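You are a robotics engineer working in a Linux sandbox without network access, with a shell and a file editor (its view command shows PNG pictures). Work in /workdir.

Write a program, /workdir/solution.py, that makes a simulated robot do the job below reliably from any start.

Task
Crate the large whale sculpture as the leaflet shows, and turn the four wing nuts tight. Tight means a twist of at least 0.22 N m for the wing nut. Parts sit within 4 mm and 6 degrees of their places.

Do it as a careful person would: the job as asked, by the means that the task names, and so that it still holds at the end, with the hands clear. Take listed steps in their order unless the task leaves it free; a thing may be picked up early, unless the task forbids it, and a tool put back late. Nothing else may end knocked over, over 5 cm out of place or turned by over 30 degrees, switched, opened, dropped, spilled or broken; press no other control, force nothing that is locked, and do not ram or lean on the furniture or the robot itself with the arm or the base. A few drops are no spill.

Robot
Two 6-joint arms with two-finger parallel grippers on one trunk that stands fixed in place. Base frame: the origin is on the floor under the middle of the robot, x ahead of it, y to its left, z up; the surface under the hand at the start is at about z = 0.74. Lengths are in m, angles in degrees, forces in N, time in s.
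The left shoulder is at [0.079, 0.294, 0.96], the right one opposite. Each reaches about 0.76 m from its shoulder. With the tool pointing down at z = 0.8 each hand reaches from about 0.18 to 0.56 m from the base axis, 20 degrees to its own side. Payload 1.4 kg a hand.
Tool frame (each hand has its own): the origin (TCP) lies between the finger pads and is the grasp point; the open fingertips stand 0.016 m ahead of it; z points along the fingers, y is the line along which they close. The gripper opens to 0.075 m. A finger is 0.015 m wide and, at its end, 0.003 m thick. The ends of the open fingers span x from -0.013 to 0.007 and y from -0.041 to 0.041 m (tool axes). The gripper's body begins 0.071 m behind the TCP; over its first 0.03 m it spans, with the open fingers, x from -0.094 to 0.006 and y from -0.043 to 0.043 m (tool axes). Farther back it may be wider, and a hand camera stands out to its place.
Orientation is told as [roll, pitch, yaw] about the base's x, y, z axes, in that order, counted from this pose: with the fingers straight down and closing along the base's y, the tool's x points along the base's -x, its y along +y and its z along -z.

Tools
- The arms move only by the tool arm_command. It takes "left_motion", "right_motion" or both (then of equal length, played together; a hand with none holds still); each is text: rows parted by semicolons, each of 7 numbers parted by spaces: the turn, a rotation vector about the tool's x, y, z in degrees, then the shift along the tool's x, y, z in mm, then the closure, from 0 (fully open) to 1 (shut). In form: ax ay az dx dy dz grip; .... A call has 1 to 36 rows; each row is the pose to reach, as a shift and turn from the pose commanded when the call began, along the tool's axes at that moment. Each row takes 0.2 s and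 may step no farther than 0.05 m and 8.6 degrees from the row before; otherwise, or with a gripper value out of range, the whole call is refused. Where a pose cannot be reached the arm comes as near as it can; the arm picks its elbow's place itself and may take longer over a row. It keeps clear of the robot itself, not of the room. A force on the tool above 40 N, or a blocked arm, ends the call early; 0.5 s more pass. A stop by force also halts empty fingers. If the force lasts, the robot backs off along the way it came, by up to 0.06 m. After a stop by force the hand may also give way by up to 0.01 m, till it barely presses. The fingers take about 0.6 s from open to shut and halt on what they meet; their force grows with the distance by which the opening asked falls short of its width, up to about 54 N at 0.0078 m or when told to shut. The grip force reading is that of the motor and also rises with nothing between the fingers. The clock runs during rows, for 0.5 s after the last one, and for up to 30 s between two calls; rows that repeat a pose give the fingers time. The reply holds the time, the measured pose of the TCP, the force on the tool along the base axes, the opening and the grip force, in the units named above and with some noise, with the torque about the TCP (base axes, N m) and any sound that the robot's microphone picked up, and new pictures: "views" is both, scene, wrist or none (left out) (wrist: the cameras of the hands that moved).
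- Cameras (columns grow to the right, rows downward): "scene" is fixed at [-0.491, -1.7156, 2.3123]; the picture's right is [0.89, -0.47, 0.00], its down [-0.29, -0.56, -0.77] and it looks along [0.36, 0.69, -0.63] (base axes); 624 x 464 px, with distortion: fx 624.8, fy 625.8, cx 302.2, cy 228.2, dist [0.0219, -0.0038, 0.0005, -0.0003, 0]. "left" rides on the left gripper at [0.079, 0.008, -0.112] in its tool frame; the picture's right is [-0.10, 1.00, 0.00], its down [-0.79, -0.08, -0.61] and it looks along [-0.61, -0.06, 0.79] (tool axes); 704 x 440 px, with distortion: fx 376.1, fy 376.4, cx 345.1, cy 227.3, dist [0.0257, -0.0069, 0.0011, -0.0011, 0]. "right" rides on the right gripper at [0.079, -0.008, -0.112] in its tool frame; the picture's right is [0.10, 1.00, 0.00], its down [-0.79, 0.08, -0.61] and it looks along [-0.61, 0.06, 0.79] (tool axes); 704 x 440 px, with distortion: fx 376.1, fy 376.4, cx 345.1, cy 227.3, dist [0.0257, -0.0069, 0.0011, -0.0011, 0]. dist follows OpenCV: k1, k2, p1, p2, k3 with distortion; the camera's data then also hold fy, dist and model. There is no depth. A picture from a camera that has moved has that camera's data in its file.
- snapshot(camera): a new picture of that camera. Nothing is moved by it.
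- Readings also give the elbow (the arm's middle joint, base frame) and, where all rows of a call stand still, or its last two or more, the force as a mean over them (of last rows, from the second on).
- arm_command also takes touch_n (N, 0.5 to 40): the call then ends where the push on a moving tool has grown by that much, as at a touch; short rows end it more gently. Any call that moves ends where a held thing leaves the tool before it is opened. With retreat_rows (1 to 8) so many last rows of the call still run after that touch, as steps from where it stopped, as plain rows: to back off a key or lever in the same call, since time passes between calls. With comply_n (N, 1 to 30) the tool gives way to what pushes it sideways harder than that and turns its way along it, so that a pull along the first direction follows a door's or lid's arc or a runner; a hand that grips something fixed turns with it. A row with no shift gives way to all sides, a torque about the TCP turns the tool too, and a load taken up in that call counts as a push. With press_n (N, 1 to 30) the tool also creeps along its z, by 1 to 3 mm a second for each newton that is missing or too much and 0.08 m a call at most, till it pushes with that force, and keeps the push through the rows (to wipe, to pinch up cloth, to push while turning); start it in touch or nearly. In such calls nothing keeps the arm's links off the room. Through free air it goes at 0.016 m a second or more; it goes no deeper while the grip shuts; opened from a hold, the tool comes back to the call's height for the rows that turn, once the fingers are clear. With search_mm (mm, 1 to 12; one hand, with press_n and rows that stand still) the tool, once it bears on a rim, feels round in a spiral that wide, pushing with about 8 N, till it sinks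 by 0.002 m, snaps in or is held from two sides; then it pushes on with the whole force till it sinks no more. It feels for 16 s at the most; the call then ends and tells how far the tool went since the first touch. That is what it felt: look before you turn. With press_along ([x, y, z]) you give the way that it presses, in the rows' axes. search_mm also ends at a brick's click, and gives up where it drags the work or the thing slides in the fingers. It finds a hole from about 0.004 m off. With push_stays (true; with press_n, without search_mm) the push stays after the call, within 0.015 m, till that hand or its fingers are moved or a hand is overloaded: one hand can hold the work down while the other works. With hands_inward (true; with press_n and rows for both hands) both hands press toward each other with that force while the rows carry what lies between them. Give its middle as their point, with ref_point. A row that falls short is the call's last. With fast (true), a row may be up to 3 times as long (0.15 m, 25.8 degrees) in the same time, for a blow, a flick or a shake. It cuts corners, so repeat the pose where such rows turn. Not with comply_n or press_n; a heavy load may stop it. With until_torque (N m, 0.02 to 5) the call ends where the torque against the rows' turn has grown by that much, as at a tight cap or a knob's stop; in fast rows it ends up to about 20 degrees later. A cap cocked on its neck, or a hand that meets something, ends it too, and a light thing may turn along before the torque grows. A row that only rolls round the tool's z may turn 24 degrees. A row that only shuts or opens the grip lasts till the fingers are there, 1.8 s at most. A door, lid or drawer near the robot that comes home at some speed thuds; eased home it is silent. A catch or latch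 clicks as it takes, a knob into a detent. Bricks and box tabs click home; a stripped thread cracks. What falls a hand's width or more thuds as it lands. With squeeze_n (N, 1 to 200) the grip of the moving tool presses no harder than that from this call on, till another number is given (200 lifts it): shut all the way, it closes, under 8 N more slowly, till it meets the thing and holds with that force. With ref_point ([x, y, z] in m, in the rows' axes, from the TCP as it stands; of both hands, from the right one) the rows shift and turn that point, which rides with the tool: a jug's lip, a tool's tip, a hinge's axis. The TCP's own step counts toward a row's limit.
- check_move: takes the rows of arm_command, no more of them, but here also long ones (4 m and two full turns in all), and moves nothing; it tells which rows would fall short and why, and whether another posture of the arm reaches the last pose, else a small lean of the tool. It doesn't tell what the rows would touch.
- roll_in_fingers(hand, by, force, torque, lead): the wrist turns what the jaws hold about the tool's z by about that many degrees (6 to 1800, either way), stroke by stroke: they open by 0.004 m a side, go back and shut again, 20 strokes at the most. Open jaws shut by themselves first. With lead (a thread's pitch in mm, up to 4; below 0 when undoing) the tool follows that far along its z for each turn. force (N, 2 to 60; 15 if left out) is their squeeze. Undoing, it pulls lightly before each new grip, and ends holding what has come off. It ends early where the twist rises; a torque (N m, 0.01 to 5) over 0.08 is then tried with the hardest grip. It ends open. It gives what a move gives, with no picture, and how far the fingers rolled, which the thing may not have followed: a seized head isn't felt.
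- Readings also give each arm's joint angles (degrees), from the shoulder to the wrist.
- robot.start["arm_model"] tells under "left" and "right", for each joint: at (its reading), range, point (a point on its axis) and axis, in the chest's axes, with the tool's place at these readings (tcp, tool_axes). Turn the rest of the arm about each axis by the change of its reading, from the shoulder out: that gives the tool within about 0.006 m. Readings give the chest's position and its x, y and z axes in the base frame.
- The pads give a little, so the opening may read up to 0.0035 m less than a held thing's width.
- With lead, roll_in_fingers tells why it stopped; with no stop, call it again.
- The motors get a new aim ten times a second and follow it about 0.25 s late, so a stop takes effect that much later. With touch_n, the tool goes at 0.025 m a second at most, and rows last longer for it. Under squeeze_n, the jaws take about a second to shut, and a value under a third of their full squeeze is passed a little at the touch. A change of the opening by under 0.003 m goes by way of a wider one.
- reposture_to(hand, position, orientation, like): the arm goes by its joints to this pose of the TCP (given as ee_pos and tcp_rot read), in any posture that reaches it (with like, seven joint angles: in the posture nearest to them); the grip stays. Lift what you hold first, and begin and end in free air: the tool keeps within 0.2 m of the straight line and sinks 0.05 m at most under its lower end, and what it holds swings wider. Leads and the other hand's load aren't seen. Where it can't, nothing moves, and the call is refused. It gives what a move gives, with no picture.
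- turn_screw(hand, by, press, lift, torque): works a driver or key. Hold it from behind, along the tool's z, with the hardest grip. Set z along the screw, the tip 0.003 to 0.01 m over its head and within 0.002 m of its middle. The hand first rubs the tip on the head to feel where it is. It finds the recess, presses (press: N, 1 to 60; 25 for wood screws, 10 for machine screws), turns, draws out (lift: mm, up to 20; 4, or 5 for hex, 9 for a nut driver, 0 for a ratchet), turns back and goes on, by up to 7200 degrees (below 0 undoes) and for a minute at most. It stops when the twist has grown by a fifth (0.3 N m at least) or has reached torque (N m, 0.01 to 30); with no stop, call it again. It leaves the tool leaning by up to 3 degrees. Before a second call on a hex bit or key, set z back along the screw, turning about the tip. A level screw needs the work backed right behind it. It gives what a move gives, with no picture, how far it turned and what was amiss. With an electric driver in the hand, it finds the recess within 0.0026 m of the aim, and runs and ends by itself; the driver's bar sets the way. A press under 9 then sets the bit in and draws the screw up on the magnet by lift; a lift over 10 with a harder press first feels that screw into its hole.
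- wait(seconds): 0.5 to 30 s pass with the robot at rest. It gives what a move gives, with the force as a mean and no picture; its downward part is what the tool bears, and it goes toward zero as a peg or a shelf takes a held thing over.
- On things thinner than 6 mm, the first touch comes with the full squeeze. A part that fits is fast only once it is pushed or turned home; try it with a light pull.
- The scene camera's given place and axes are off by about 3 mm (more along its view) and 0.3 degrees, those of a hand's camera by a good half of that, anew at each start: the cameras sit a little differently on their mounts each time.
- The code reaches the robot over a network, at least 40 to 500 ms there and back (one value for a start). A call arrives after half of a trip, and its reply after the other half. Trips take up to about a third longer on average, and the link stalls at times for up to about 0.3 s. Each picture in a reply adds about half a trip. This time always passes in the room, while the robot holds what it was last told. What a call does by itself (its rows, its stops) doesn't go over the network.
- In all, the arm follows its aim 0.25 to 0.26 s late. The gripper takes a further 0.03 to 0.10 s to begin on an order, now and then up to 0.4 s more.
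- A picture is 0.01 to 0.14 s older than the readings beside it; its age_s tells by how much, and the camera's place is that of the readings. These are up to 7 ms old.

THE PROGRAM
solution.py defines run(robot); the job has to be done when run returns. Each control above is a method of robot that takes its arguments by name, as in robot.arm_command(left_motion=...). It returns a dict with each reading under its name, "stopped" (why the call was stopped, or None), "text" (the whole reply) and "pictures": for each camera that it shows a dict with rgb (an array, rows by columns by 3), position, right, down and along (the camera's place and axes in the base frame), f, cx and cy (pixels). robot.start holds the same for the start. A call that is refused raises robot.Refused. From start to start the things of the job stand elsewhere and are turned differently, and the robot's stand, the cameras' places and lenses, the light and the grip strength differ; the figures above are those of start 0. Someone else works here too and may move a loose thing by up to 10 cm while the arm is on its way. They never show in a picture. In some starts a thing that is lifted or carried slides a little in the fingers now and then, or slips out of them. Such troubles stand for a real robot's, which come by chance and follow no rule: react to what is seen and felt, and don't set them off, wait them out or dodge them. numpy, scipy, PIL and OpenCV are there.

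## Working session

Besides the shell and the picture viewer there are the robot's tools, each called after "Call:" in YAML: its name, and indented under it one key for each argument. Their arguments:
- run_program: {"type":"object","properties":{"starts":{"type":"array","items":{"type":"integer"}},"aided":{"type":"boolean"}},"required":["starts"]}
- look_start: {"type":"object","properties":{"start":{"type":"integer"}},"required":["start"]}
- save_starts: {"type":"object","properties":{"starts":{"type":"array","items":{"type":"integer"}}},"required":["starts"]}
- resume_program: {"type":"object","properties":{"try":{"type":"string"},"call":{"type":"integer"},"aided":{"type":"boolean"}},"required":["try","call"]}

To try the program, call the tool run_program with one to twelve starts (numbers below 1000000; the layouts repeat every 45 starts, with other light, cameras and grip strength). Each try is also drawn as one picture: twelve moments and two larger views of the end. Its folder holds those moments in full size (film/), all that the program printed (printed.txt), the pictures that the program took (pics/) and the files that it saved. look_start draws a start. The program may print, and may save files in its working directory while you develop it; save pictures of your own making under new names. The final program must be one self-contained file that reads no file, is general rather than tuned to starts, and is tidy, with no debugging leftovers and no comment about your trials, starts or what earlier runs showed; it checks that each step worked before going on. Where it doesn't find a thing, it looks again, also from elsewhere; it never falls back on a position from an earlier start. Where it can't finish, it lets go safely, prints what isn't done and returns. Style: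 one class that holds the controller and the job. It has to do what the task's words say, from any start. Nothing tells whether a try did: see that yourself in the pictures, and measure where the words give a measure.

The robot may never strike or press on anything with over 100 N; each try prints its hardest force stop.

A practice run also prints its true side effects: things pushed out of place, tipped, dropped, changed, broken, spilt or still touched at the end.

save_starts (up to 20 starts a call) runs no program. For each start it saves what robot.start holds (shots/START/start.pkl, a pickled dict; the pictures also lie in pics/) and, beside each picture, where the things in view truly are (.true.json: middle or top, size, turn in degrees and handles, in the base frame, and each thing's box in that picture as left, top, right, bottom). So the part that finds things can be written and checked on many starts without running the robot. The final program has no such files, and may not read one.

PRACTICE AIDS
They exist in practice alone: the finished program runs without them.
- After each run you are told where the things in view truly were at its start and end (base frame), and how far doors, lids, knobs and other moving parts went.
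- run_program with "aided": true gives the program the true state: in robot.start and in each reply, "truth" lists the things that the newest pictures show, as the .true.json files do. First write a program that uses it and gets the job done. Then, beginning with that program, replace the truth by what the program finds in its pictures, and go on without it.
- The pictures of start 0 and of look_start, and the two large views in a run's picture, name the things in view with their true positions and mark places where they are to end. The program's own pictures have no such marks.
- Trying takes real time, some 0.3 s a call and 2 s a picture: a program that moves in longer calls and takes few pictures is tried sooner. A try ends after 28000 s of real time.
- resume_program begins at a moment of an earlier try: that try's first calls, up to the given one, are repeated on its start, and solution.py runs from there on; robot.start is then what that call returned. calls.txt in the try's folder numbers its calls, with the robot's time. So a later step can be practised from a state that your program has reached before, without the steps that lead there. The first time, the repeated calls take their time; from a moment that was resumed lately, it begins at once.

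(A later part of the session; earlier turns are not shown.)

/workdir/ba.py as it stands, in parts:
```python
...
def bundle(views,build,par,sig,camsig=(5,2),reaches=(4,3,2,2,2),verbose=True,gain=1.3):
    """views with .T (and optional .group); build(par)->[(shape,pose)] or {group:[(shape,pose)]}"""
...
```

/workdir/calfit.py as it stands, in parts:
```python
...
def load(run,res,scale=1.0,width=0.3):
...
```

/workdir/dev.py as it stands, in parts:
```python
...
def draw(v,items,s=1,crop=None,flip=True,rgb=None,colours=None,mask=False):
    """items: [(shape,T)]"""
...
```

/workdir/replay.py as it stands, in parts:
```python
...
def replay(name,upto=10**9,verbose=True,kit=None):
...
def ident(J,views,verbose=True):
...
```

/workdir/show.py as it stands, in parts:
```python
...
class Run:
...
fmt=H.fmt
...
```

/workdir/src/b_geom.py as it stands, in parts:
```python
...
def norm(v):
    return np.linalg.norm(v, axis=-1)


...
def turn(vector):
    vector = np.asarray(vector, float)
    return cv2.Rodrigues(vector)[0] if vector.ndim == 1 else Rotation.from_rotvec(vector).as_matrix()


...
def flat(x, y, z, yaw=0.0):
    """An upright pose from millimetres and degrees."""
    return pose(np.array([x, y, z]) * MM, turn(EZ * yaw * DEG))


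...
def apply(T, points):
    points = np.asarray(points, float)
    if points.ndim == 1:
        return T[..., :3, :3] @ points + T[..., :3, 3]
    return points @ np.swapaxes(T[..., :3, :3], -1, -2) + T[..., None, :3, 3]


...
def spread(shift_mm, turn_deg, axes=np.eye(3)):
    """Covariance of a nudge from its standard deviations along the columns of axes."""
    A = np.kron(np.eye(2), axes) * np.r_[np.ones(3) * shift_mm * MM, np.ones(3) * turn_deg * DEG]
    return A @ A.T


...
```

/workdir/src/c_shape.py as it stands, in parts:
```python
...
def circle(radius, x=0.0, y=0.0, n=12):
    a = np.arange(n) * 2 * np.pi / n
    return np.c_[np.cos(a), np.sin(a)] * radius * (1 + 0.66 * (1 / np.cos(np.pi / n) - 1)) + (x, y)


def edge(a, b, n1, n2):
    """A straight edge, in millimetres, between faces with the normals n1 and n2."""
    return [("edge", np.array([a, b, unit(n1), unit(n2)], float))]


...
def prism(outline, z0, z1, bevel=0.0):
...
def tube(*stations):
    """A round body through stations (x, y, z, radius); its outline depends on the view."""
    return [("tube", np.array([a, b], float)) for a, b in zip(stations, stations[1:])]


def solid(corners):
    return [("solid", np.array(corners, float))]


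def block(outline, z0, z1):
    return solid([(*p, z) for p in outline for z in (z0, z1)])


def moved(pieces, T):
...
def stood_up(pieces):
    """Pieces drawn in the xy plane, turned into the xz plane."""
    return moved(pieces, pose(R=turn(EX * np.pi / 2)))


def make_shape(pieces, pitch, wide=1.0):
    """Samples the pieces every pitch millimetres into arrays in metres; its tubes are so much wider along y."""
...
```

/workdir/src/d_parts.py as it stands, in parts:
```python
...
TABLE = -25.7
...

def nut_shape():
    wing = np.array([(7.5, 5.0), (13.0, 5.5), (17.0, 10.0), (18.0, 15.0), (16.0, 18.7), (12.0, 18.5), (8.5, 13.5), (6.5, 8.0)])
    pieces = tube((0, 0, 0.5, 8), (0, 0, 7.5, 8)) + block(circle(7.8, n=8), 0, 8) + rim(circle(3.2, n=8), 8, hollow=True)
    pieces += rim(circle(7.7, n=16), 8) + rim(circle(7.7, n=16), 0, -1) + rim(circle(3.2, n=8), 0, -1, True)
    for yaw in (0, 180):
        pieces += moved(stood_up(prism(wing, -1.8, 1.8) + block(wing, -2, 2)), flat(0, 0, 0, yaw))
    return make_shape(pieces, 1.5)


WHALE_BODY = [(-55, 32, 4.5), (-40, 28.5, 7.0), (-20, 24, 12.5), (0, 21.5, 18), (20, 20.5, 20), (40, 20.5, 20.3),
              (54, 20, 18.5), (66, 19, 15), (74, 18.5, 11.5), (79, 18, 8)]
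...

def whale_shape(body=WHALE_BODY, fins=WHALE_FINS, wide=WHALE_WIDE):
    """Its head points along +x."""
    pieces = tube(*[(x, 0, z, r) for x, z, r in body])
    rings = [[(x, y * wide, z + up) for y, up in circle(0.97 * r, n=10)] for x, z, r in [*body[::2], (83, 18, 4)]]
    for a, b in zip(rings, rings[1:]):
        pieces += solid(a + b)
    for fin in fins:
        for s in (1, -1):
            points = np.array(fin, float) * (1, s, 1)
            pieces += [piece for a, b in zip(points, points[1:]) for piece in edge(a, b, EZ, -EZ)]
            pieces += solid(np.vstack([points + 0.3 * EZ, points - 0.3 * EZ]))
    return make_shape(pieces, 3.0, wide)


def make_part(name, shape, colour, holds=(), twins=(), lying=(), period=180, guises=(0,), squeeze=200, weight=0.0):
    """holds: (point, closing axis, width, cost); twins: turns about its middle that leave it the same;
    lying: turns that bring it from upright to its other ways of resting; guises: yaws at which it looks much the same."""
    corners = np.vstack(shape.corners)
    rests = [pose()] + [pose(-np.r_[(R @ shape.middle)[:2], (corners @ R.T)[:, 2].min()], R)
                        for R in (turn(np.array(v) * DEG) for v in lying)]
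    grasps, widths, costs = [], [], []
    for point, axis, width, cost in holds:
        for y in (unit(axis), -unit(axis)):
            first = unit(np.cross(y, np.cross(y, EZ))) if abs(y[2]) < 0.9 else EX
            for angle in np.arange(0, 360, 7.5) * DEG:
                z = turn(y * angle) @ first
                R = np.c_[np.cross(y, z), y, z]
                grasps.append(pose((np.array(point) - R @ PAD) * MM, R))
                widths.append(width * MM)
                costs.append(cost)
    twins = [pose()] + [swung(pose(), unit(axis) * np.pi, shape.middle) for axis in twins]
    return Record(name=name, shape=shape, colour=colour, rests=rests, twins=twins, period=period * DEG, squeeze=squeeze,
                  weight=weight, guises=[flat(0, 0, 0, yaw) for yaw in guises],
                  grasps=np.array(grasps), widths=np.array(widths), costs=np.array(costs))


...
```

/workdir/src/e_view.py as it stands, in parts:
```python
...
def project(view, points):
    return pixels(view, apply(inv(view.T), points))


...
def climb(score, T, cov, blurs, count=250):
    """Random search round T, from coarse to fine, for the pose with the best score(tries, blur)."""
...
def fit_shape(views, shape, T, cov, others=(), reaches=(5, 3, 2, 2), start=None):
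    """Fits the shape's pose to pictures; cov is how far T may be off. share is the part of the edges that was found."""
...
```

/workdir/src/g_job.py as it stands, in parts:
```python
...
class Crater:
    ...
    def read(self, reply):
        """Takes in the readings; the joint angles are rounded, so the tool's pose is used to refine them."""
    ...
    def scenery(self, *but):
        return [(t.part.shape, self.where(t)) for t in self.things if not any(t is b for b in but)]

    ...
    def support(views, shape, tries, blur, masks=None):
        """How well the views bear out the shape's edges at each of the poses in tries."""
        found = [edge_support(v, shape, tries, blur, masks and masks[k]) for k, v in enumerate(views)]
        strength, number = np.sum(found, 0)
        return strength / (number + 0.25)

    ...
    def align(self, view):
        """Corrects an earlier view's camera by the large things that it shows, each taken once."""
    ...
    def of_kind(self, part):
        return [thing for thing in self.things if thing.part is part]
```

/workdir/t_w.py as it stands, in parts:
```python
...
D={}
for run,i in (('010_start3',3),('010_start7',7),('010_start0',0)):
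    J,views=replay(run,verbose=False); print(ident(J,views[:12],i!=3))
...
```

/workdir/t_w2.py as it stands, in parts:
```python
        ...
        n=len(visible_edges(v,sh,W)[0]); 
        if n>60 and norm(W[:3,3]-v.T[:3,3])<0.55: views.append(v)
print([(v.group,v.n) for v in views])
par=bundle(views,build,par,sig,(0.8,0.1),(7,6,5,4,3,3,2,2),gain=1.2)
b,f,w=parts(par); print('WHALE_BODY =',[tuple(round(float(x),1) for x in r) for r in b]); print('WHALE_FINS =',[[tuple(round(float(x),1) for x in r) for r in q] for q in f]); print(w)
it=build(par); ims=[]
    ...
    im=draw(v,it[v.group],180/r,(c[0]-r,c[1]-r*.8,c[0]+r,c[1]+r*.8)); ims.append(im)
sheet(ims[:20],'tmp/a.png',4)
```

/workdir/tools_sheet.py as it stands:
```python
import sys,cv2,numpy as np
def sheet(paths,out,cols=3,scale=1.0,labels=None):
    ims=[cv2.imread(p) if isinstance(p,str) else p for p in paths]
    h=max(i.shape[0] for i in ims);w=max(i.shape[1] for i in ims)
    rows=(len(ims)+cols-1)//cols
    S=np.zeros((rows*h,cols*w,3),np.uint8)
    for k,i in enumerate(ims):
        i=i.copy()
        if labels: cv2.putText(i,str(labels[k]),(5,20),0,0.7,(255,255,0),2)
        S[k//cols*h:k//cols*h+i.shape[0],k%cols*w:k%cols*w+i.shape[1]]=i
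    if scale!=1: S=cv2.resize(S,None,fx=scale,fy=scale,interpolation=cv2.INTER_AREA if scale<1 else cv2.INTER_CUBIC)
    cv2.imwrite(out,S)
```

View /workdir/tmp/a.png

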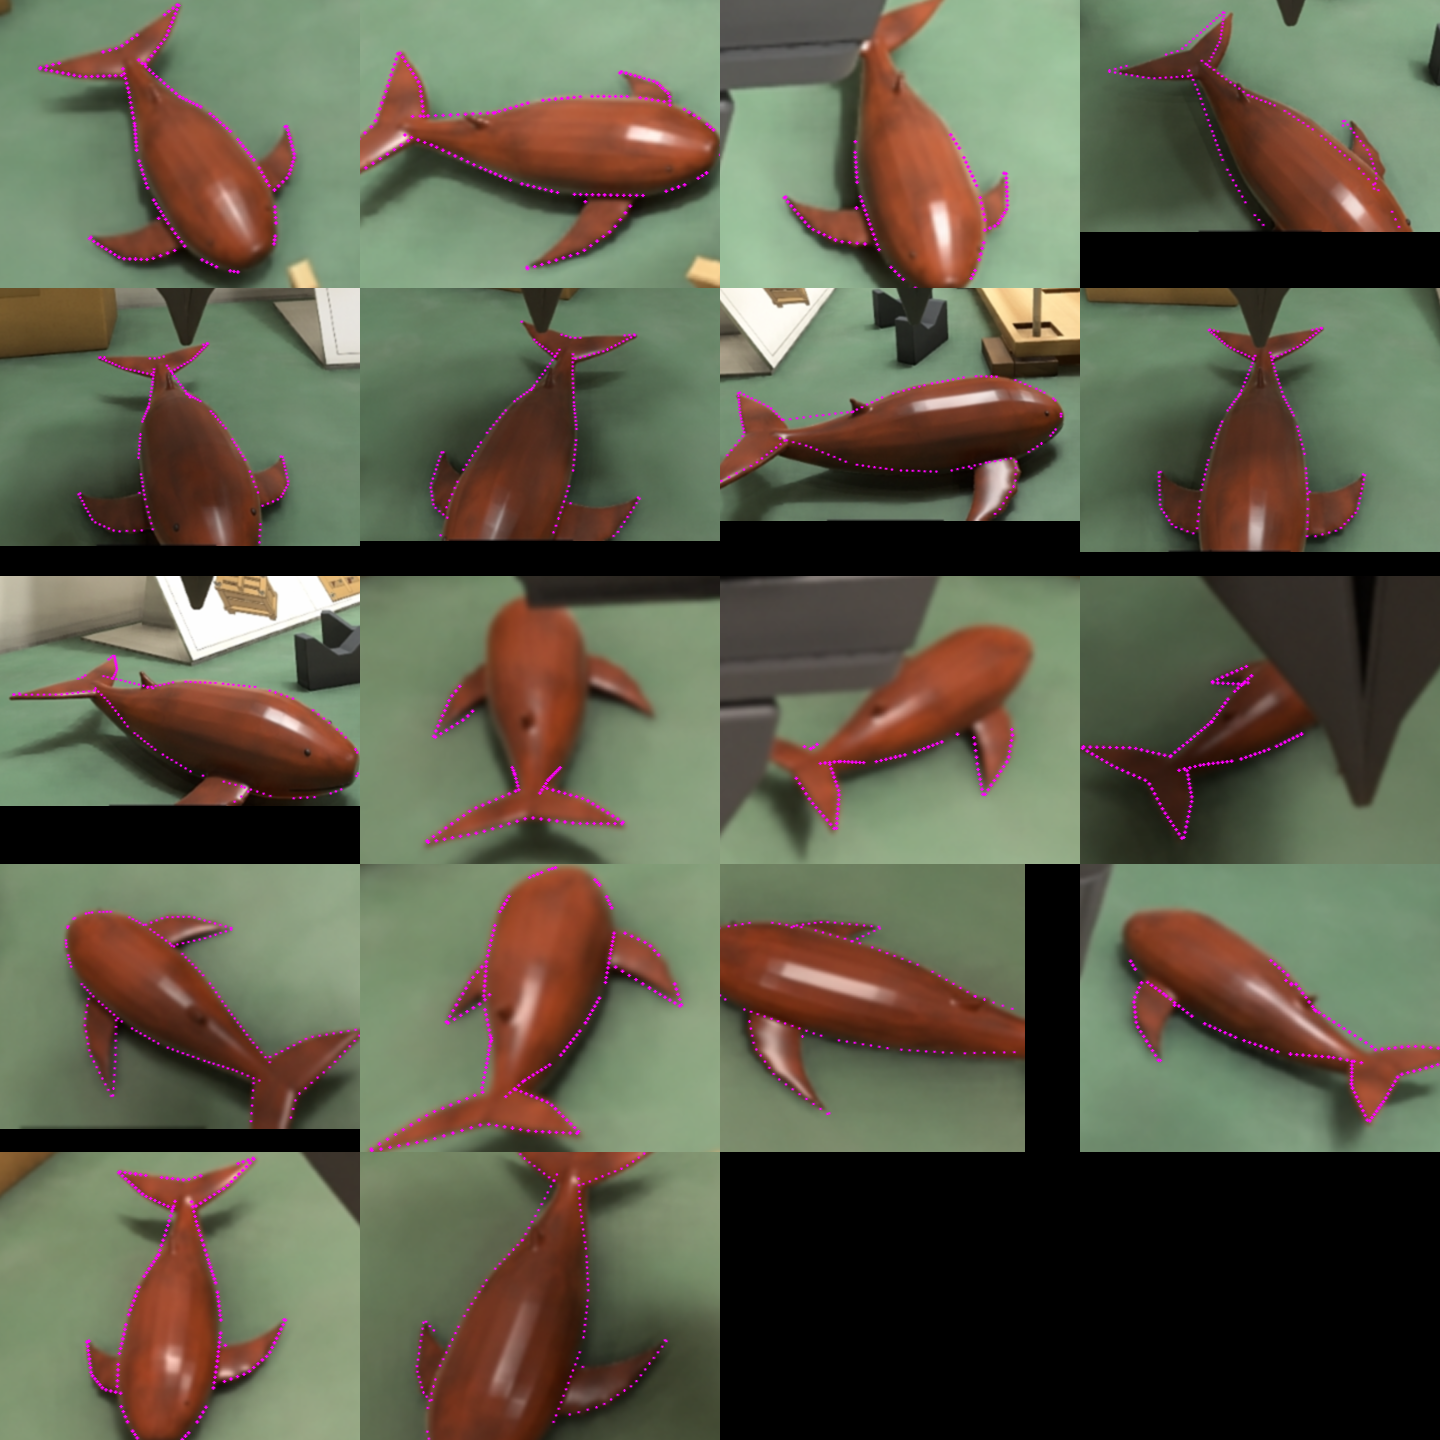

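```bash
cd /workdir && python - <<'E'
p='src/d_parts.py'; s=open(p).read()
a=s.index("WHALE_BODY = "); b=s.index("def whale_shape(")
s=s[:a]+'''WHALE_BODY = [(-54, 29, 3.6), (-44, 25.5, 5.5), (-32, 22.5, 8.5), (-18, 20.6, 12), (0, 20.5, 17), (20, 20, 19.9),
              (40, 20.3, 20), (54, 19.2, 18.7), (66, 18, 14.3), (74, 17.8, 10.1), (79, 18, 6.5)]
WHALE_FINS = [[(50.3, 23, 11.9), (44.6, 34.2, 8.9), (32.9, 43.3, 5.6), (9.4, 50.9, 2.8), (20.6, 36.9, 5.6), (29.3, 22, 12.1)],
              [(-51.7, 5, 28.9), (-62.5, 22, 31), (-80.6, 37.9, 34), (-76, 18.4, 31.8), (-70.4, 0, 31.8)]]
WHALE_WIDE = 1.11


'''+s[b:]
s=s.replace("circle(0.97 * r, n=10)] for x, z, r in [*body[::2], (83, 18, 4)]]","circle(0.95 * r, n=10)] for x, z, r in [*body[::2], (83, 18, 2)]]")
open(p,'w').write(s)
E
sed -i 's/if n>60 and/if v.n!=53 and n>60 and/; s/(7,6,5,4,3,3,2,2)/(5,4,4,3,3,2,2)/; s/sheet(ims\[:20\]/sheet(ims[5:13]/' t_w2.py; python t_w2.py | tail -3; cp tmp/a.png tmp/b.png
cat > t_l.py <<'E'
from replay import *
# leaflet plane by photo-consistency
J,views=replay('010_start3',verbose=False); V={v.n:v for v in views}
from scipy.optimize import minimize
def plane(p,vs,res=1.5):
    x0,tilt,yaw=p; R=turn(EZ*yaw*DEG); up=R@np.array([np.sin(tilt*DEG),0,np.cos(tilt*DEG)]); du=R@-EY
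    U,W=np.meshgrid(np.arange(-220,220,res),np.arange(300,0,-res)); X=(np.array([x0,0,TABLE])+U[...,None]*du+W[...,None]*up)*MM
    out=[]
    for v in vs:
        uv=project(v,X).astype(np.float32); im=cv2.remap(v.smooth,uv,None,cv2.INTER_CUBIC); m=cv2.remap(v.free,uv,None,cv2.INTER_NEAREST); out.append((im,m))
    return out
def cost(p,s):
    L=[(lambda g:(cv2.GaussianBlur(g,(0,0),s)-cv2.GaussianBlur(g,(0,0),4*s),m))(im.mean(2)) for im,m in plane(p,[V[n] for n in(6,18,26,48,13)])]
    t=0
    for i in range(5):
        for j in range(i):
            m=cv2.erode(L[i][1]&L[j][1],np.ones((15,15)))>0
            if m.sum()>2000: t-=np.corrcoef(L[i][0][m],L[j][0][m])[0,1]
    return t
p=[283,30,0]
for s in(6,3,1.5): p=minimize(cost,p,(s,),method='Nelder-Mead',options=dict(initial_simplex=np.vstack([p,p+np.diag([8,3,3])*s/4]),maxfev=120)).x; print(p,cost(p,s))
ims=[np.clip(im[...,::-1],0,255).astype(np.uint8)[580:,650:] for im,m in plane(p,[V[n] for n in(18,6,48,26)],0.3)]
sheet(ims,'tmp/a.png',2)
E
python t_l.py
```

```text
WHALE_BODY = [(-54.0, 28.8, 3.5), (-44.0, 24.6, 5.5), (-32.0, 21.2, 8.5), (-18.0, 20.0, 12.2), (0.0, 20.8, 16.8), (20.0, 20.1, 19.7), (40.0, 20.3, 19.9), (54.0, 19.0, 19.0), (66.0, 17.6, 14.4), (74.0, 17.6, 10.0), (79.0, 18.2, 5.6)]
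WHALE_FINS = [[(50.7, 23.0, 12.1), (43.9, 35.6, 8.2), (33.6, 42.8, 6.0), (9.2, 51.2, 2.3), (20.2, 36.2, 4.2), (30.5, 22.0, 12.7)], [(-51.8, 5.0, 28.1), (-62.5, 22.2, 30.3), (-80.6, 38.0, 33.2), (-76.3, 18.8, 31.7), (-70.5, 0.0, 31.6)]]
1.108540109376245
[270.08  29.75   3.42] -7.1604742622689255
[254.24  30.36  -0.26] -8.17110565328259
[255.25  30.04   0.27] -8.366579769297406
```

View /workdir/tmp/a.png

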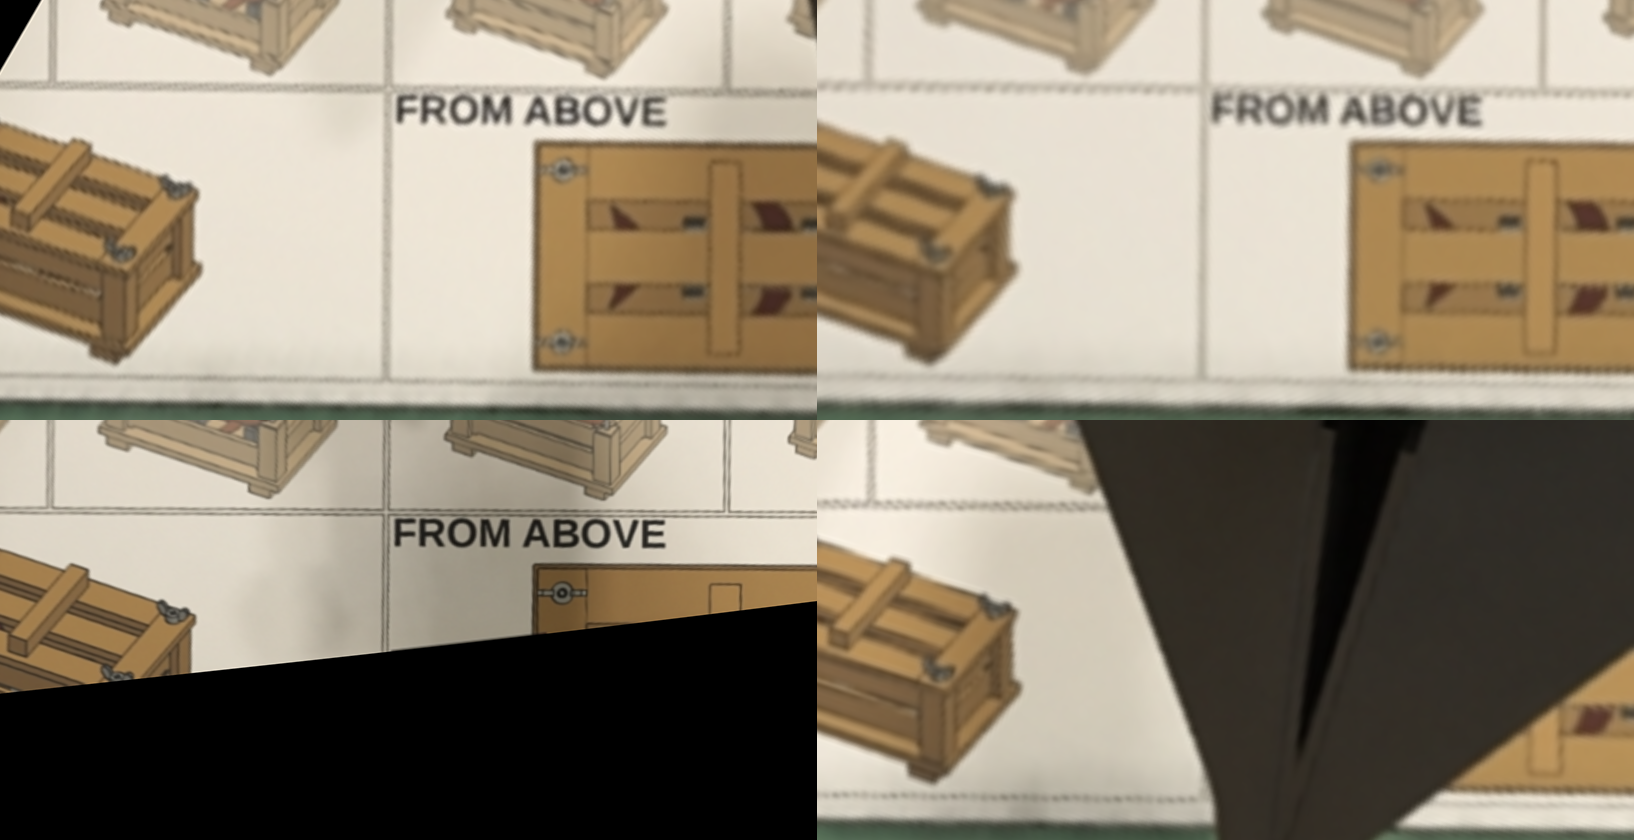

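```bash
cd /workdir && python - <<'E'
p='src/d_parts.py'; s=open(p).read()
a=s.index("WHALE_BODY = "); b=s.index("def make_part(")
s=s[:a]+'''def whale_shape():
    """Its head points along +x."""
    wide = 1.11
    body = [(-54, 28.8, 3.5), (-44, 24.6, 5.5), (-32, 21.2, 8.5), (-18, 20, 12.2), (0, 20.6, 16.8), (20, 20.1, 19.7),
            (40, 20.2, 19.9), (54, 19, 18.9), (66, 17.7, 14.4), (74, 17.6, 10), (79, 18, 5.8)]
    fins = [[(50.7, 23, 12.1), (43.9, 35.6, 8.2), (33.6, 42.8, 6), (9.2, 51.2, 2.3), (20.2, 36.2, 4.2), (30.5, 22, 12.7)],
            [(-51.8, 5, 28.1), (-62.5, 22.2, 30.3), (-80.6, 38, 33.2), (-76.3, 18.8, 31.7), (-70.5, 0, 31.6)]]
    pieces = tube(*[(x, 0, z, r) for x, z, r in body])
    rings = [[(x, y * wide, z + up) for y, up in circle(0.95 * r, n=10)] for x, z, r in [*body[::2], (83, 18, 2)]]
    for a, b in zip(rings, rings[1:]):
        pieces += solid(a + b)
    for fin in fins:
        for s in (1, -1):
            points = np.array(fin, float) * (1, s, 1)
            pieces += [piece for a, b in zip(points, points[1:]) for piece in edge(a, b, EZ, -EZ)]
            pieces += solid(np.vstack([points + 0.3 * EZ, points - 0.3 * EZ]))
    return make_shape(pieces, 3.0, wide)


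'''+s[b:]
open(p,'w').write(s)
E
cat > t_n.py <<'E'
from replay import *
D={}; ims=[]
for run,i in (('010_start3',3),('010_start7',7),('010_start0',0)):
    J,views=replay(run,verbose=False); print(ident(J,views[:12],False))
    R=Run(run); tags={x['n']:x['tag'] for x in R.shots}
    V=[v for v in views if tags[v.n]=='nut']
    for v in V: J.align(v)
    N=min(J.of_kind(J.kit.nut),key=lambda t:norm(t.T[:3,3]-V[0].T[:3,3]))
    for v in V:
        c=project(v,apply(N.T,(0,0,0.009))); r=45
        ims.append(draw(v,[],4,(c[0]-r,c[1]-r,c[0]+r,c[1]+r))); v.slopes={}; v.masks=None; v.arm=None; v.group=i
    D[i]=(N.T,V)
pickle.dump(D,open('tmp/nut.pkl','wb')); sheet(ims,'tmp/a.png',4)
E
python t_n.py
```

```text
['post']
[]
['whale', 'post', 'nut']
```

View /workdir/tmp/a.png

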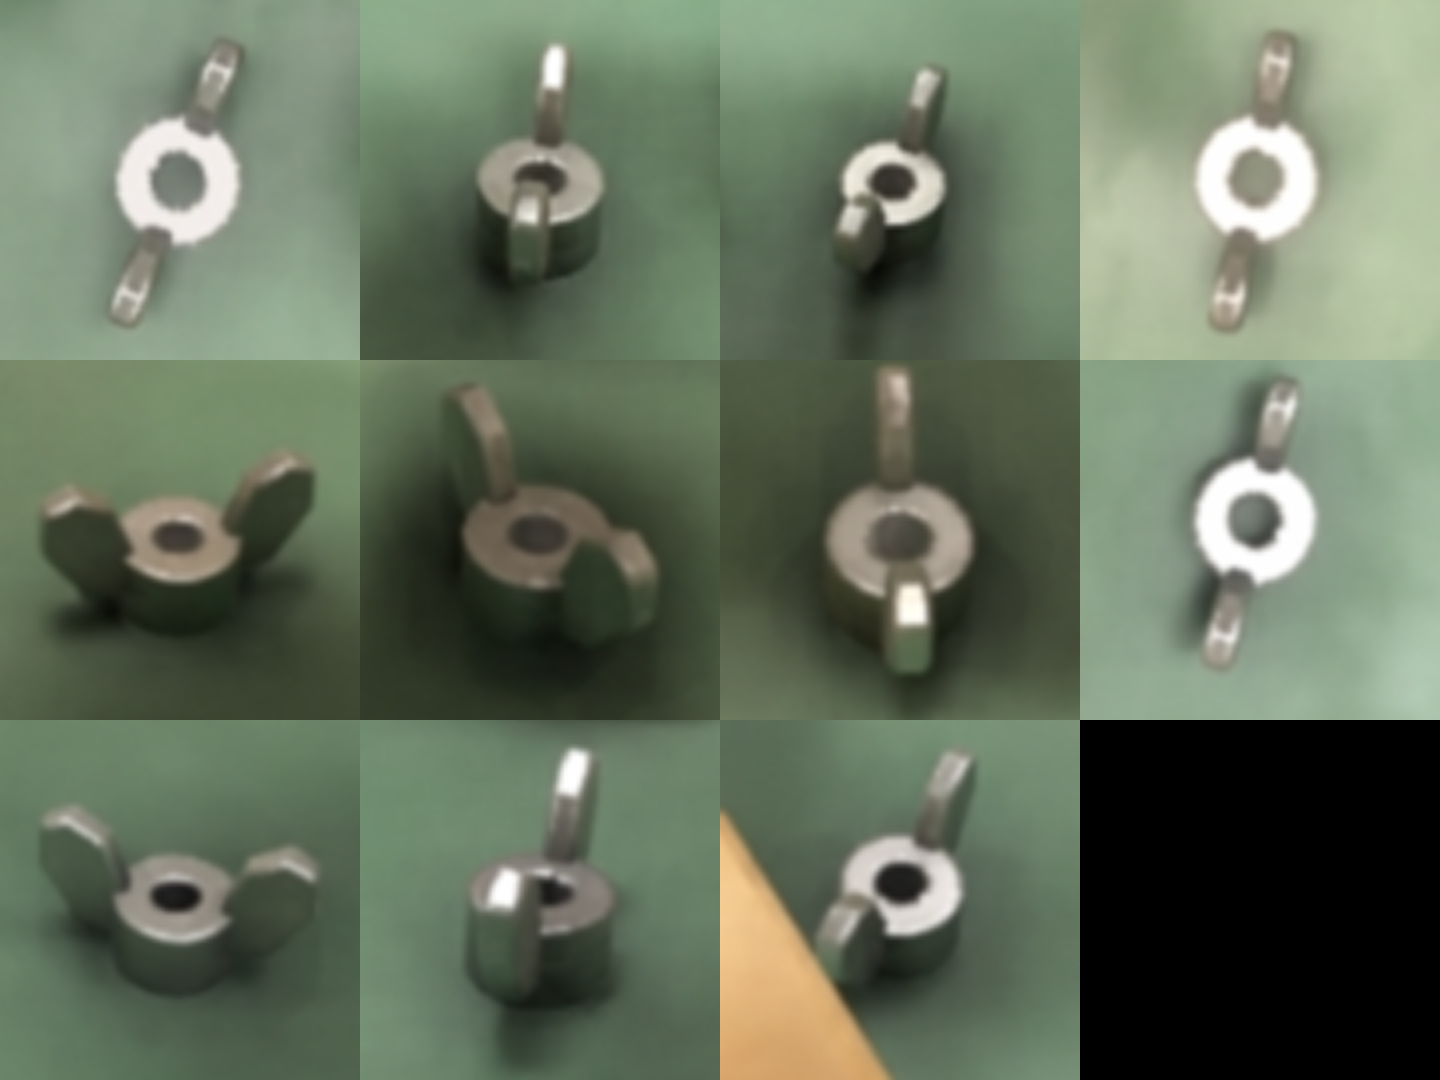

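```bash
cd /workdir && cat > t_n2.py <<'E'
from show import *
from ba import bundle
D=pickle.load(open('tmp/nut.pkl','rb'))
W0=[(7.0,3.0),(13.5,5.5),(17.7,11.0),(17.7,16.5),(14.5,18.8),(10.5,17),(7.5,12.5),(6.3,9)]
par=dict(r=7.8,rb=7.8,h=9,b=3.5,t=1.8); sig=dict(r=.5,rb=.5,h=1,b=.5,t=.4)
for k,(x,z) in enumerate(W0): par[f'x{k}']=x; par[f'z{k}']=z; sig[f'x{k}']=sig[f'z{k}']=1.0
for i in D:
    for a in 'xyw': par[f'{a}_{i}']=0.; sig[f'{a}_{i}']=2
def shape(p):
    wing=np.array([(p[f'x{k}'],p[f'z{k}']) for k in range(8)]); h=p['h']
    pieces = tube((0,0,0.5,p['rb']),(0,0,h-0.5,p['r'])) + block(circle(7.5, n=8), 0, h) + rim(circle(p['b'], n=12), h, hollow=True)
    pieces += rim(circle(p['r'], n=16), h) + rim(circle(p['rb'], n=16), 0, -1) + rim(circle(3.2, n=8), 0, -1, True)
    for yaw in (0, 180):
        pieces += moved(stood_up(prism(wing, -p['t'], p['t']) + block(wing, -p['t'], p['t'])), flat(0, 0, 0, yaw))
    return make_shape(pieces,1.0)
def build(p):
    sh=shape(p); return {i:[(sh,D[i][0]@flat(p[f'x_{i}'],p[f'y_{i}'],0,p[f'w_{i}']))] for i in D}
views=[v for i in D for v in D[i][1]]
it=build(par)
for v in views:
    sh,T=it[v.group][0]; c=spread(2,0.01); s=climb(lambda t,b:Crater.support([v],sh,t,b),T,c,(3,2,1))[0]; f=fit_shape([v],sh,T,c,(),(3,2),s); v.T=T@inv(f.T)@v.T
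par=bundle(views,build,par,sig,(1.5,0.1),(3,3,3,2,2,2),gain=1.2)
it=build(par); ims=[]
for v in views:
    c=project(v,apply(it[v.group][0][1],(0,0,0.009))); r=45
    ims.append(draw(v,it[v.group],4,(c[0]-r,c[1]-r,c[0]+r,c[1]+r)))
sheet(ims[:11],'tmp/a.png',4,0.8)
E
python t_n2.py
```

```text
rms 0.414 n 1204; rms 0.378 n 1290; rms 0.373 n 1303; rms 0.303 n 1125; rms 0.300 n 1138; rms 0.297 n 1145; 
 {'r': (7.71, 0.04), 'rb': (7.94, 0.09), 'h': (8.76, 0.13), 'b': (3.4, 0.05), 't': (1.69, 0.03), 'x0': (7.58, 0.33), 'z0': (2.5, 0.33), 'x1': (13.22, 0.4), 'z1': (4.82, 0.41), 'x2': (17.78, 0.19), 'z2': (11.01, 0.32), 'x3': (17.51, 0.18), 'z3': (16.31, 0.26), 'x4': (14.61, 0.16), 'z4': (18.33, 0.19), 'x5': (9.28, 0.14), 'z5': (16.08, 0.18), 'x6': (7.65, 0.42), 'z6': (12.42, 0.91), 'x7': (6.45, 0.21), 'z7': (9.31, 0.58), 'x_3': (-0.26, 0.88), 'y_3': (-0.04, 0.82), 'w_3': (0.76, 0.24), 'x_7': (0.02, 0.74), 'y_7': (0.05, 0.75), 'w_7': (0.69, 0.21), 'x_0': (-0.02, 0.75), 'y_0': (0.04, 0.74), 'w_0': (0.16, 0.2)}
```

View /workdir/tmp/a.png

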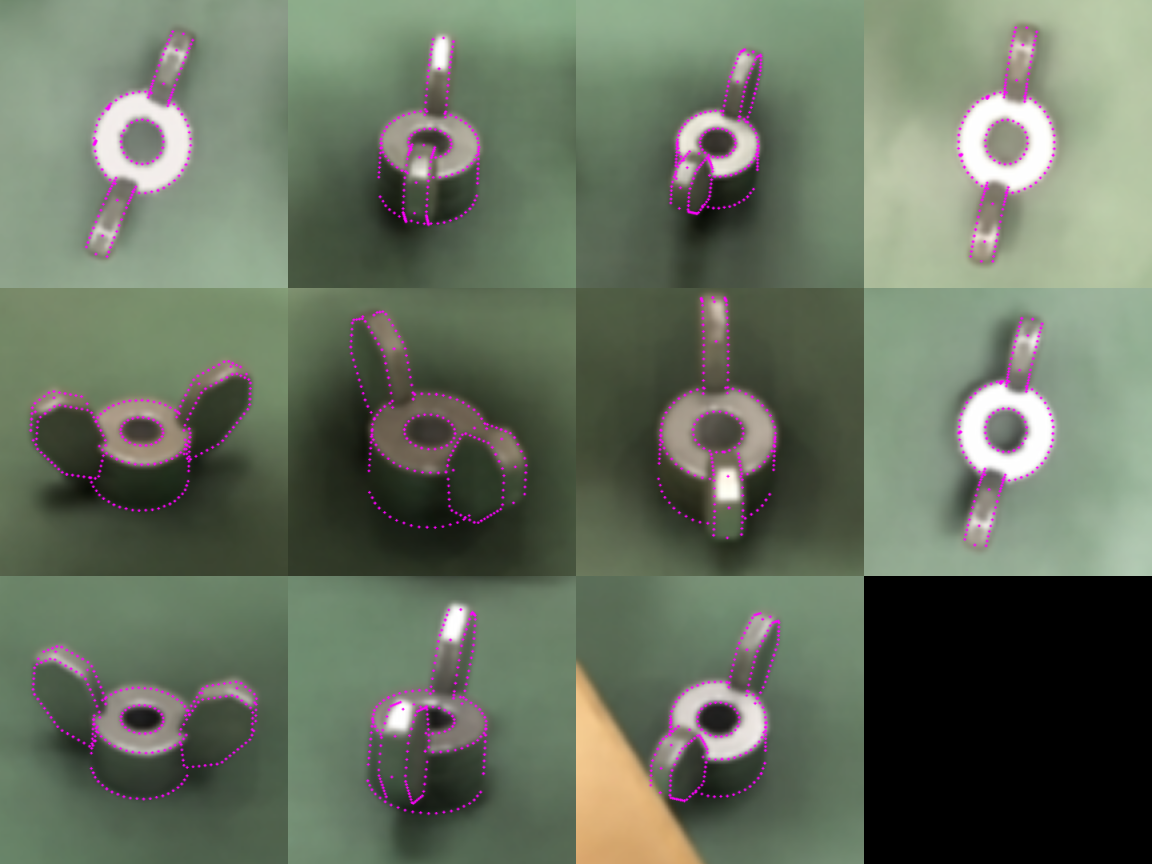

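```bash
cd /workdir && python - <<'E'
p='src/d_parts.py'; s=open(p).read()
a=s.index("def nut_shape"); b=s.index("def whale_shape(")
s=s[:a]+'''def nut_shape():
    wing = np.array([(7.6, 2.5), (13.2, 4.8), (17.8, 11), (17.5, 16.3), (14.6, 18.3), (9.3, 16.1), (6.5, 9)])
    pieces = tube((0, 0, 0.5, 7.9), (0, 0, 8.3, 7.8)) + block(circle(7.7, n=10), 0, 8.8) + rim(circle(3.4), 8.8, hollow=True)
    pieces += rim(circle(7.7, n=16), 8.8) + rim(circle(7.8, n=16), 0, -1) + rim(circle(3.4), 0, -1, True)
    for yaw in (0, 180):
        pieces += moved(stood_up(prism(wing, -1.7, 1.7) + block(wing, -1.8, 1.8)), flat(0, 0, 0, yaw))
    return make_shape(pieces, 1.5)


'''+s[b:]
open(p,'w').write(s)
E
cat > t_x.py <<'E'
from replay import *
import dev
for run in ('010_start3','010_start0'):
    J,views=replay(run,45,False); views=views[:12]
    orate=Crater.rate
    def rate(self,views,part,T,others):
        f=orate(self,views,part,T,others)
        if part.name in('whale','post','nut'): print('    ?',part.name,fmt(f.T),'%.2f %.0f'%(f.share,f.merit))
        return f
    Crater.rate=rate
    print(ident(J,views,False)); Crater.rate=orate
sheet([draw(v,J.scenery()) for v in views[:12]],'tmp/a.png',4,0.5,[v.n for v in views])
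E
python t_x.py
```

```text
    ? whale (159.8 227.8 -25.8|-0.4 -0.3 -168.9) 0.89 206
    ? post (108.1 -187.2 -26.8|0.0 -0.1 71.6) 0.94 304
    ? post (-125.2 -112.7 -26.5|0.2 0.1 -99.5) 0.64 74
    ? post (-122.1 -107.2 -26.8|-0.0 0.4 153.0) 0.62 73
    ? post (-122.2 -111.9 -26.0|-0.1 0.0 152.5) 0.96 284
    ? post (-168.3 -261.9 -26.2|-0.0 0.2 -149.4) 0.94 182
    ? post (269.6 -147.5 -25.3|-0.2 -0.1 -0.9) 0.68 44
    ? post (18.8 -188.3 -25.9|-0.0 -0.1 -60.4) 0.41 -46
    ? post (17.0 -185.1 -25.6|0.1 0.0 -61.8) 0.48 -9
    ? post (263.4 -205.4 -25.6|-0.0 0.0 -13.5) 0.46 -12
    ? post (20.8 -189.4 -26.1|0.1 -0.2 -87.5) 0.33 -104
    ? post (16.4 -185.3 -26.9|-0.1 -0.0 -62.2) 0.45 -26
    ? post (-125.3 -132.8 -26.6|0.1 0.5 170.5) 0.44 -39
    ? post (17.7 -207.4 -26.0|0.0 0.0 -66.5) 0.29 -98
    ? post (-118.2 -90.2 -25.3|0.3 0.1 -88.0) 0.44 -32
    ? post (250.6 -144.5 -25.5|-0.4 -0.0 -4.0) 0.45 -11
    ? post (268.6 -151.3 -25.1|-0.1 0.0 24.6) 0.49 -1
    ? post (26.4 -201.8 -24.8|-0.0 0.2 -60.5) 0.32 -89
    ? post (252.5 -195.0 -25.5|0.1 -0.0 -16.6) 0.46 -12
    ? post (-118.7 -120.9 -26.8|-0.2 0.0 85.3) 0.49 -8
    ? post (268.9 -163.4 -25.4|-0.1 -0.1 -4.6) 0.60 26
    ? post (-114.1 -93.5 -26.0|0.0 0.0 4.8) 0.41 -47
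    ? post (262.3 -185.9 -12.4|90.0 0.1 -26.7) 0.39 -69
    ? post (257.8 -224.1 -11.3|-18.7 89.9 74.3) 0.50 3
    ? post (275.8 -143.7 -11.9|30.3 -89.8 57.9) 0.68 105
    ? post (264.3 -150.9 -12.9|90.1 -0.0 -26.3) 0.42 -41
    ? post (266.4 -194.5 -12.6|43.9 90.0 -74.9) 0.34 -73
    ? post (264.5 -159.7 -12.1|90.0 0.0 -26.4) 0.43 -38
    ? post (261.9 -172.3 -12.9|90.0 -0.0 -28.1) 0.38 -67
    ? post (277.4 -247.7 -12.1|-32.5 89.8 66.6) 0.61 55
    ? post (276.1 -233.1 -12.4|90.1 0.1 179.6) 0.69 110
    ? nut (-177.3 -122.7 -26.5|-0.0 -0.0 81.7) 0.64 21
    ? nut (-140.9 145.3 -25.9|-0.0 -0.0 163.6) 0.79 49
    ? nut (-140.9 145.3 -25.8|0.0 -0.0 -15.9) 0.77 46
    ? nut (-201.3 58.9 -25.8|-0.0 -0.1 112.2) 0.82 42
    ? nut (-141.1 102.1 -25.7|-0.0 -0.0 155.3) 0.84 46
    ? nut (-177.0 -122.8 -26.6|0.0 -0.0 91.1) 0.60 17
    ? nut (-177.4 -129.9 -25.9|0.0 0.0 74.2) 0.84 54
    ? nut (-177.4 -130.3 -25.2|0.0 0.1 74.7) 0.84 56
    ? nut (-141.5 142.6 -26.0|-0.0 0.0 136.8) 0.50 1
    ? nut (-140.6 103.2 -25.7|0.0 -0.0 -10.1) 0.67 23
    ? nut (-177.3 -121.1 -25.6|-0.0 -0.0 86.6) 0.58 13
    ? nut (-141.2 142.6 -26.2|0.0 -0.1 52.9) 0.49 -2
    ? nut (-141.0 102.1 -25.7|-0.0 -0.1 154.1) 0.85 47
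    ? nut (-201.8 58.4 -25.2|-0.0 -0.0 98.5) 0.72 29
    ? nut (-201.5 58.2 -26.4|-0.0 -0.0 112.8) 0.85 45
    ? nut (-141.4 142.9 -26.1|0.0 -0.0 62.0) 0.54 6
    ? nut (-141.5 99.3 -26.3|0.0 -0.0 43.4) 0.53 5
    ? nut (-178.0 -124.4 -26.2|-0.0 -0.0 118.2) 0.49 -2
    ? nut (-201.9 58.5 -25.2|0.0 -0.0 56.2) 0.56 8
    ? nut (-176.4 -122.8 -26.4|-0.0 0.0 13.8) 0.36 -28
    ? nut (-142.0 100.0 -26.3|-0.0 -0.0 92.4) 0.62 14
['post']
    ? whale (161.7 379.0 -26.2|-0.0 -0.0 130.3) 0.49 -3
    ? whale (161.4 376.7 -25.6|-0.1 0.2 126.1) 0.48 -9
    ? whale (161.5 378.4 -26.2|-0.1 -0.0 127.2) 0.45 -18
    ? whale (157.8 369.9 -25.3|0.0 -0.2 136.3) 0.30 -78
    ? whale (152.2 380.2 -25.4|-0.0 0.0 109.8) 0.32 -76
    ? whale (130.0 401.9 -25.7|0.0 0.1 -44.8) 0.24 -119
    ? whale (127.6 415.7 -26.2|0.0 0.1 -50.5) 0.28 -102
    ? whale (156.6 366.6 -25.7|-0.0 0.1 110.0) 0.34 -68
    ? whale (164.5 384.6 -27.0|0.1 0.0 129.4) 0.85 143
    ? post (138.2 -199.2 -26.6|0.1 -0.0 42.5) 0.96 280
    ? post (-127.0 -25.6 -26.6|-0.0 -0.1 -14.2) 0.56 39
    ? post (-127.0 -25.6 -26.7|-0.1 -0.1 -14.2) 0.57 42
    ? post (-126.4 -17.2 -26.8|0.0 -0.1 -13.7) 0.49 -5
    ? post (-124.7 -40.0 -26.4|-0.1 -0.0 -1.4) 0.54 27
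    ? post (-127.6 -35.3 -27.0|-0.1 -0.1 -14.8) 0.65 90
    ? post (-99.4 -253.4 -26.0|0.1 0.1 -165.4) 0.93 176
    ? post (-127.7 -35.7 -25.6|0.0 -0.1 -14.8) 0.63 78
    ? post (-126.8 -23.3 -25.5|-0.1 -0.1 -14.1) 0.55 32
    ? post (-124.3 -23.9 -25.8|0.2 -0.3 -3.8) 0.55 27
    ? post (-114.4 -35.8 -27.3|-0.2 0.1 59.5) 0.47 -19
    ? post (-126.2 -14.7 -25.8|-0.0 -0.1 -13.7) 0.47 -20
    ? post (-128.3 -27.1 -24.6|0.1 -0.1 -19.6) 0.44 -41
    ? post (-111.0 -26.6 -24.8|-0.1 -0.0 69.4) 0.46 -23
    ? post (-114.8 -26.6 -26.4|-0.1 0.1 89.2) 0.37 -74
    ? post (-110.5 -16.0 -24.9|-0.1 0.2 160.0) 0.44 -39
    ? post (-127.0 -26.3 -27.0|-0.1 -0.1 -14.3) 0.59 52
    ? post (-123.9 -19.2 -27.6|-0.3 0.1 85.7) 0.52 12
    ? post (-111.2 -29.6 -26.1|-0.0 0.1 159.3) 0.42 -54
    ? post (-123.8 -24.9 -26.3|-0.0 -0.2 -35.0) 0.42 -53
    ? post (-134.7 -35.1 -26.6|-0.1 -0.1 -4.6) 0.39 -61
    ? post (-184.6 -118.6 -11.2|-52.9 89.9 -63.7) 0.59 46
    ? post (-96.8 -135.4 -11.2|-89.9 0.1 79.2) 0.55 26
    ? post (-186.6 -117.4 -11.8|-21.0 90.0 -29.8) 0.43 -36
    ? post (-90.6 -121.7 -12.5|-89.8 -0.1 71.4) 0.38 -56
    ? post (-89.4 -132.6 -12.9|90.1 0.6 -108.2) 0.43 -51
    ? post (-97.1 -120.0 -12.9|-89.8 -0.1 71.4) 0.37 -59
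    ? post (-187.9 -99.8 -12.5|90.1 -0.5 71.6) 0.39 -83
    ? post (-95.4 -146.8 -9.9|-90.7 -0.1 72.6) 0.51 5
    ? post (-193.5 -116.5 -11.7|23.3 89.9 5.2) 0.44 -29
    ? post (-193.0 -98.4 -12.6|90.1 -0.4 71.7) 0.36 -106
    ? post (-90.4 -136.9 -11.2|-90.0 -0.0 85.1) 0.38 -61
    ? post (-190.0 -119.5 -10.5|87.3 89.3 83.1) 0.53 18
    ? post (-82.9 -133.6 -11.6|21.6 90.0 -162.6) 0.45 -26
    ? nut (-176.6 73.3 -25.8|0.0 0.1 146.2) 0.82 99
    ? nut (-177.3 71.8 -25.3|-0.1 0.1 140.1) 0.64 43
    ? nut (184.4 200.4 -26.3|-0.1 0.0 113.1) 0.85 73
    ? nut (-176.0 72.1 -25.1|0.1 -0.0 -20.3) 0.62 40
    ? nut (183.1 200.8 -26.3|0.0 0.0 105.3) 0.72 46
    ? nut (-175.6 71.2 -25.8|0.0 -0.0 95.3) 0.54 13
    ? nut (-175.6 71.2 -25.8|-0.0 -0.0 67.5) 0.53 11
    ? nut (-177.8 78.9 -25.9|-0.0 -0.1 144.4) 0.55 16
    ? nut (-175.6 71.0 -25.8|0.0 -0.0 31.2) 0.50 -0
    ? nut (-176.0 72.3 -26.6|-0.0 -0.0 123.2) 0.64 44
    ? nut (-177.8 79.0 -25.8|-0.0 0.0 145.9) 0.55 17
    ? nut (184.6 200.4 -26.2|0.0 -0.0 149.1) 0.61 23
    ? nut (183.2 200.7 -25.8|-0.0 0.0 73.2) 0.58 17
    ? nut (185.8 199.4 -25.9|0.0 0.0 -1.5) 0.51 3
    ? nut (183.6 200.4 -25.9|0.0 -0.0 25.8) 0.52 5
    ? nut (-176.0 72.5 -26.8|-0.0 -0.0 70.8) 0.55 16
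    ? nut (184.5 205.3 -26.9|-0.0 0.0 84.3) 0.44 -12
    ? nut (184.9 202.1 -27.9|-0.1 -0.0 113.3) 0.66 33
    ? nut (140.5 -286.5 -26.1|-0.0 0.0 73.3) 0.62 17
    ? nut (187.6 202.6 -26.8|0.0 -0.0 9.4) 0.42 -16
    ? nut (185.5 206.7 -26.2|0.0 -0.0 39.5) 0.40 -18
['post', 'nut']
```

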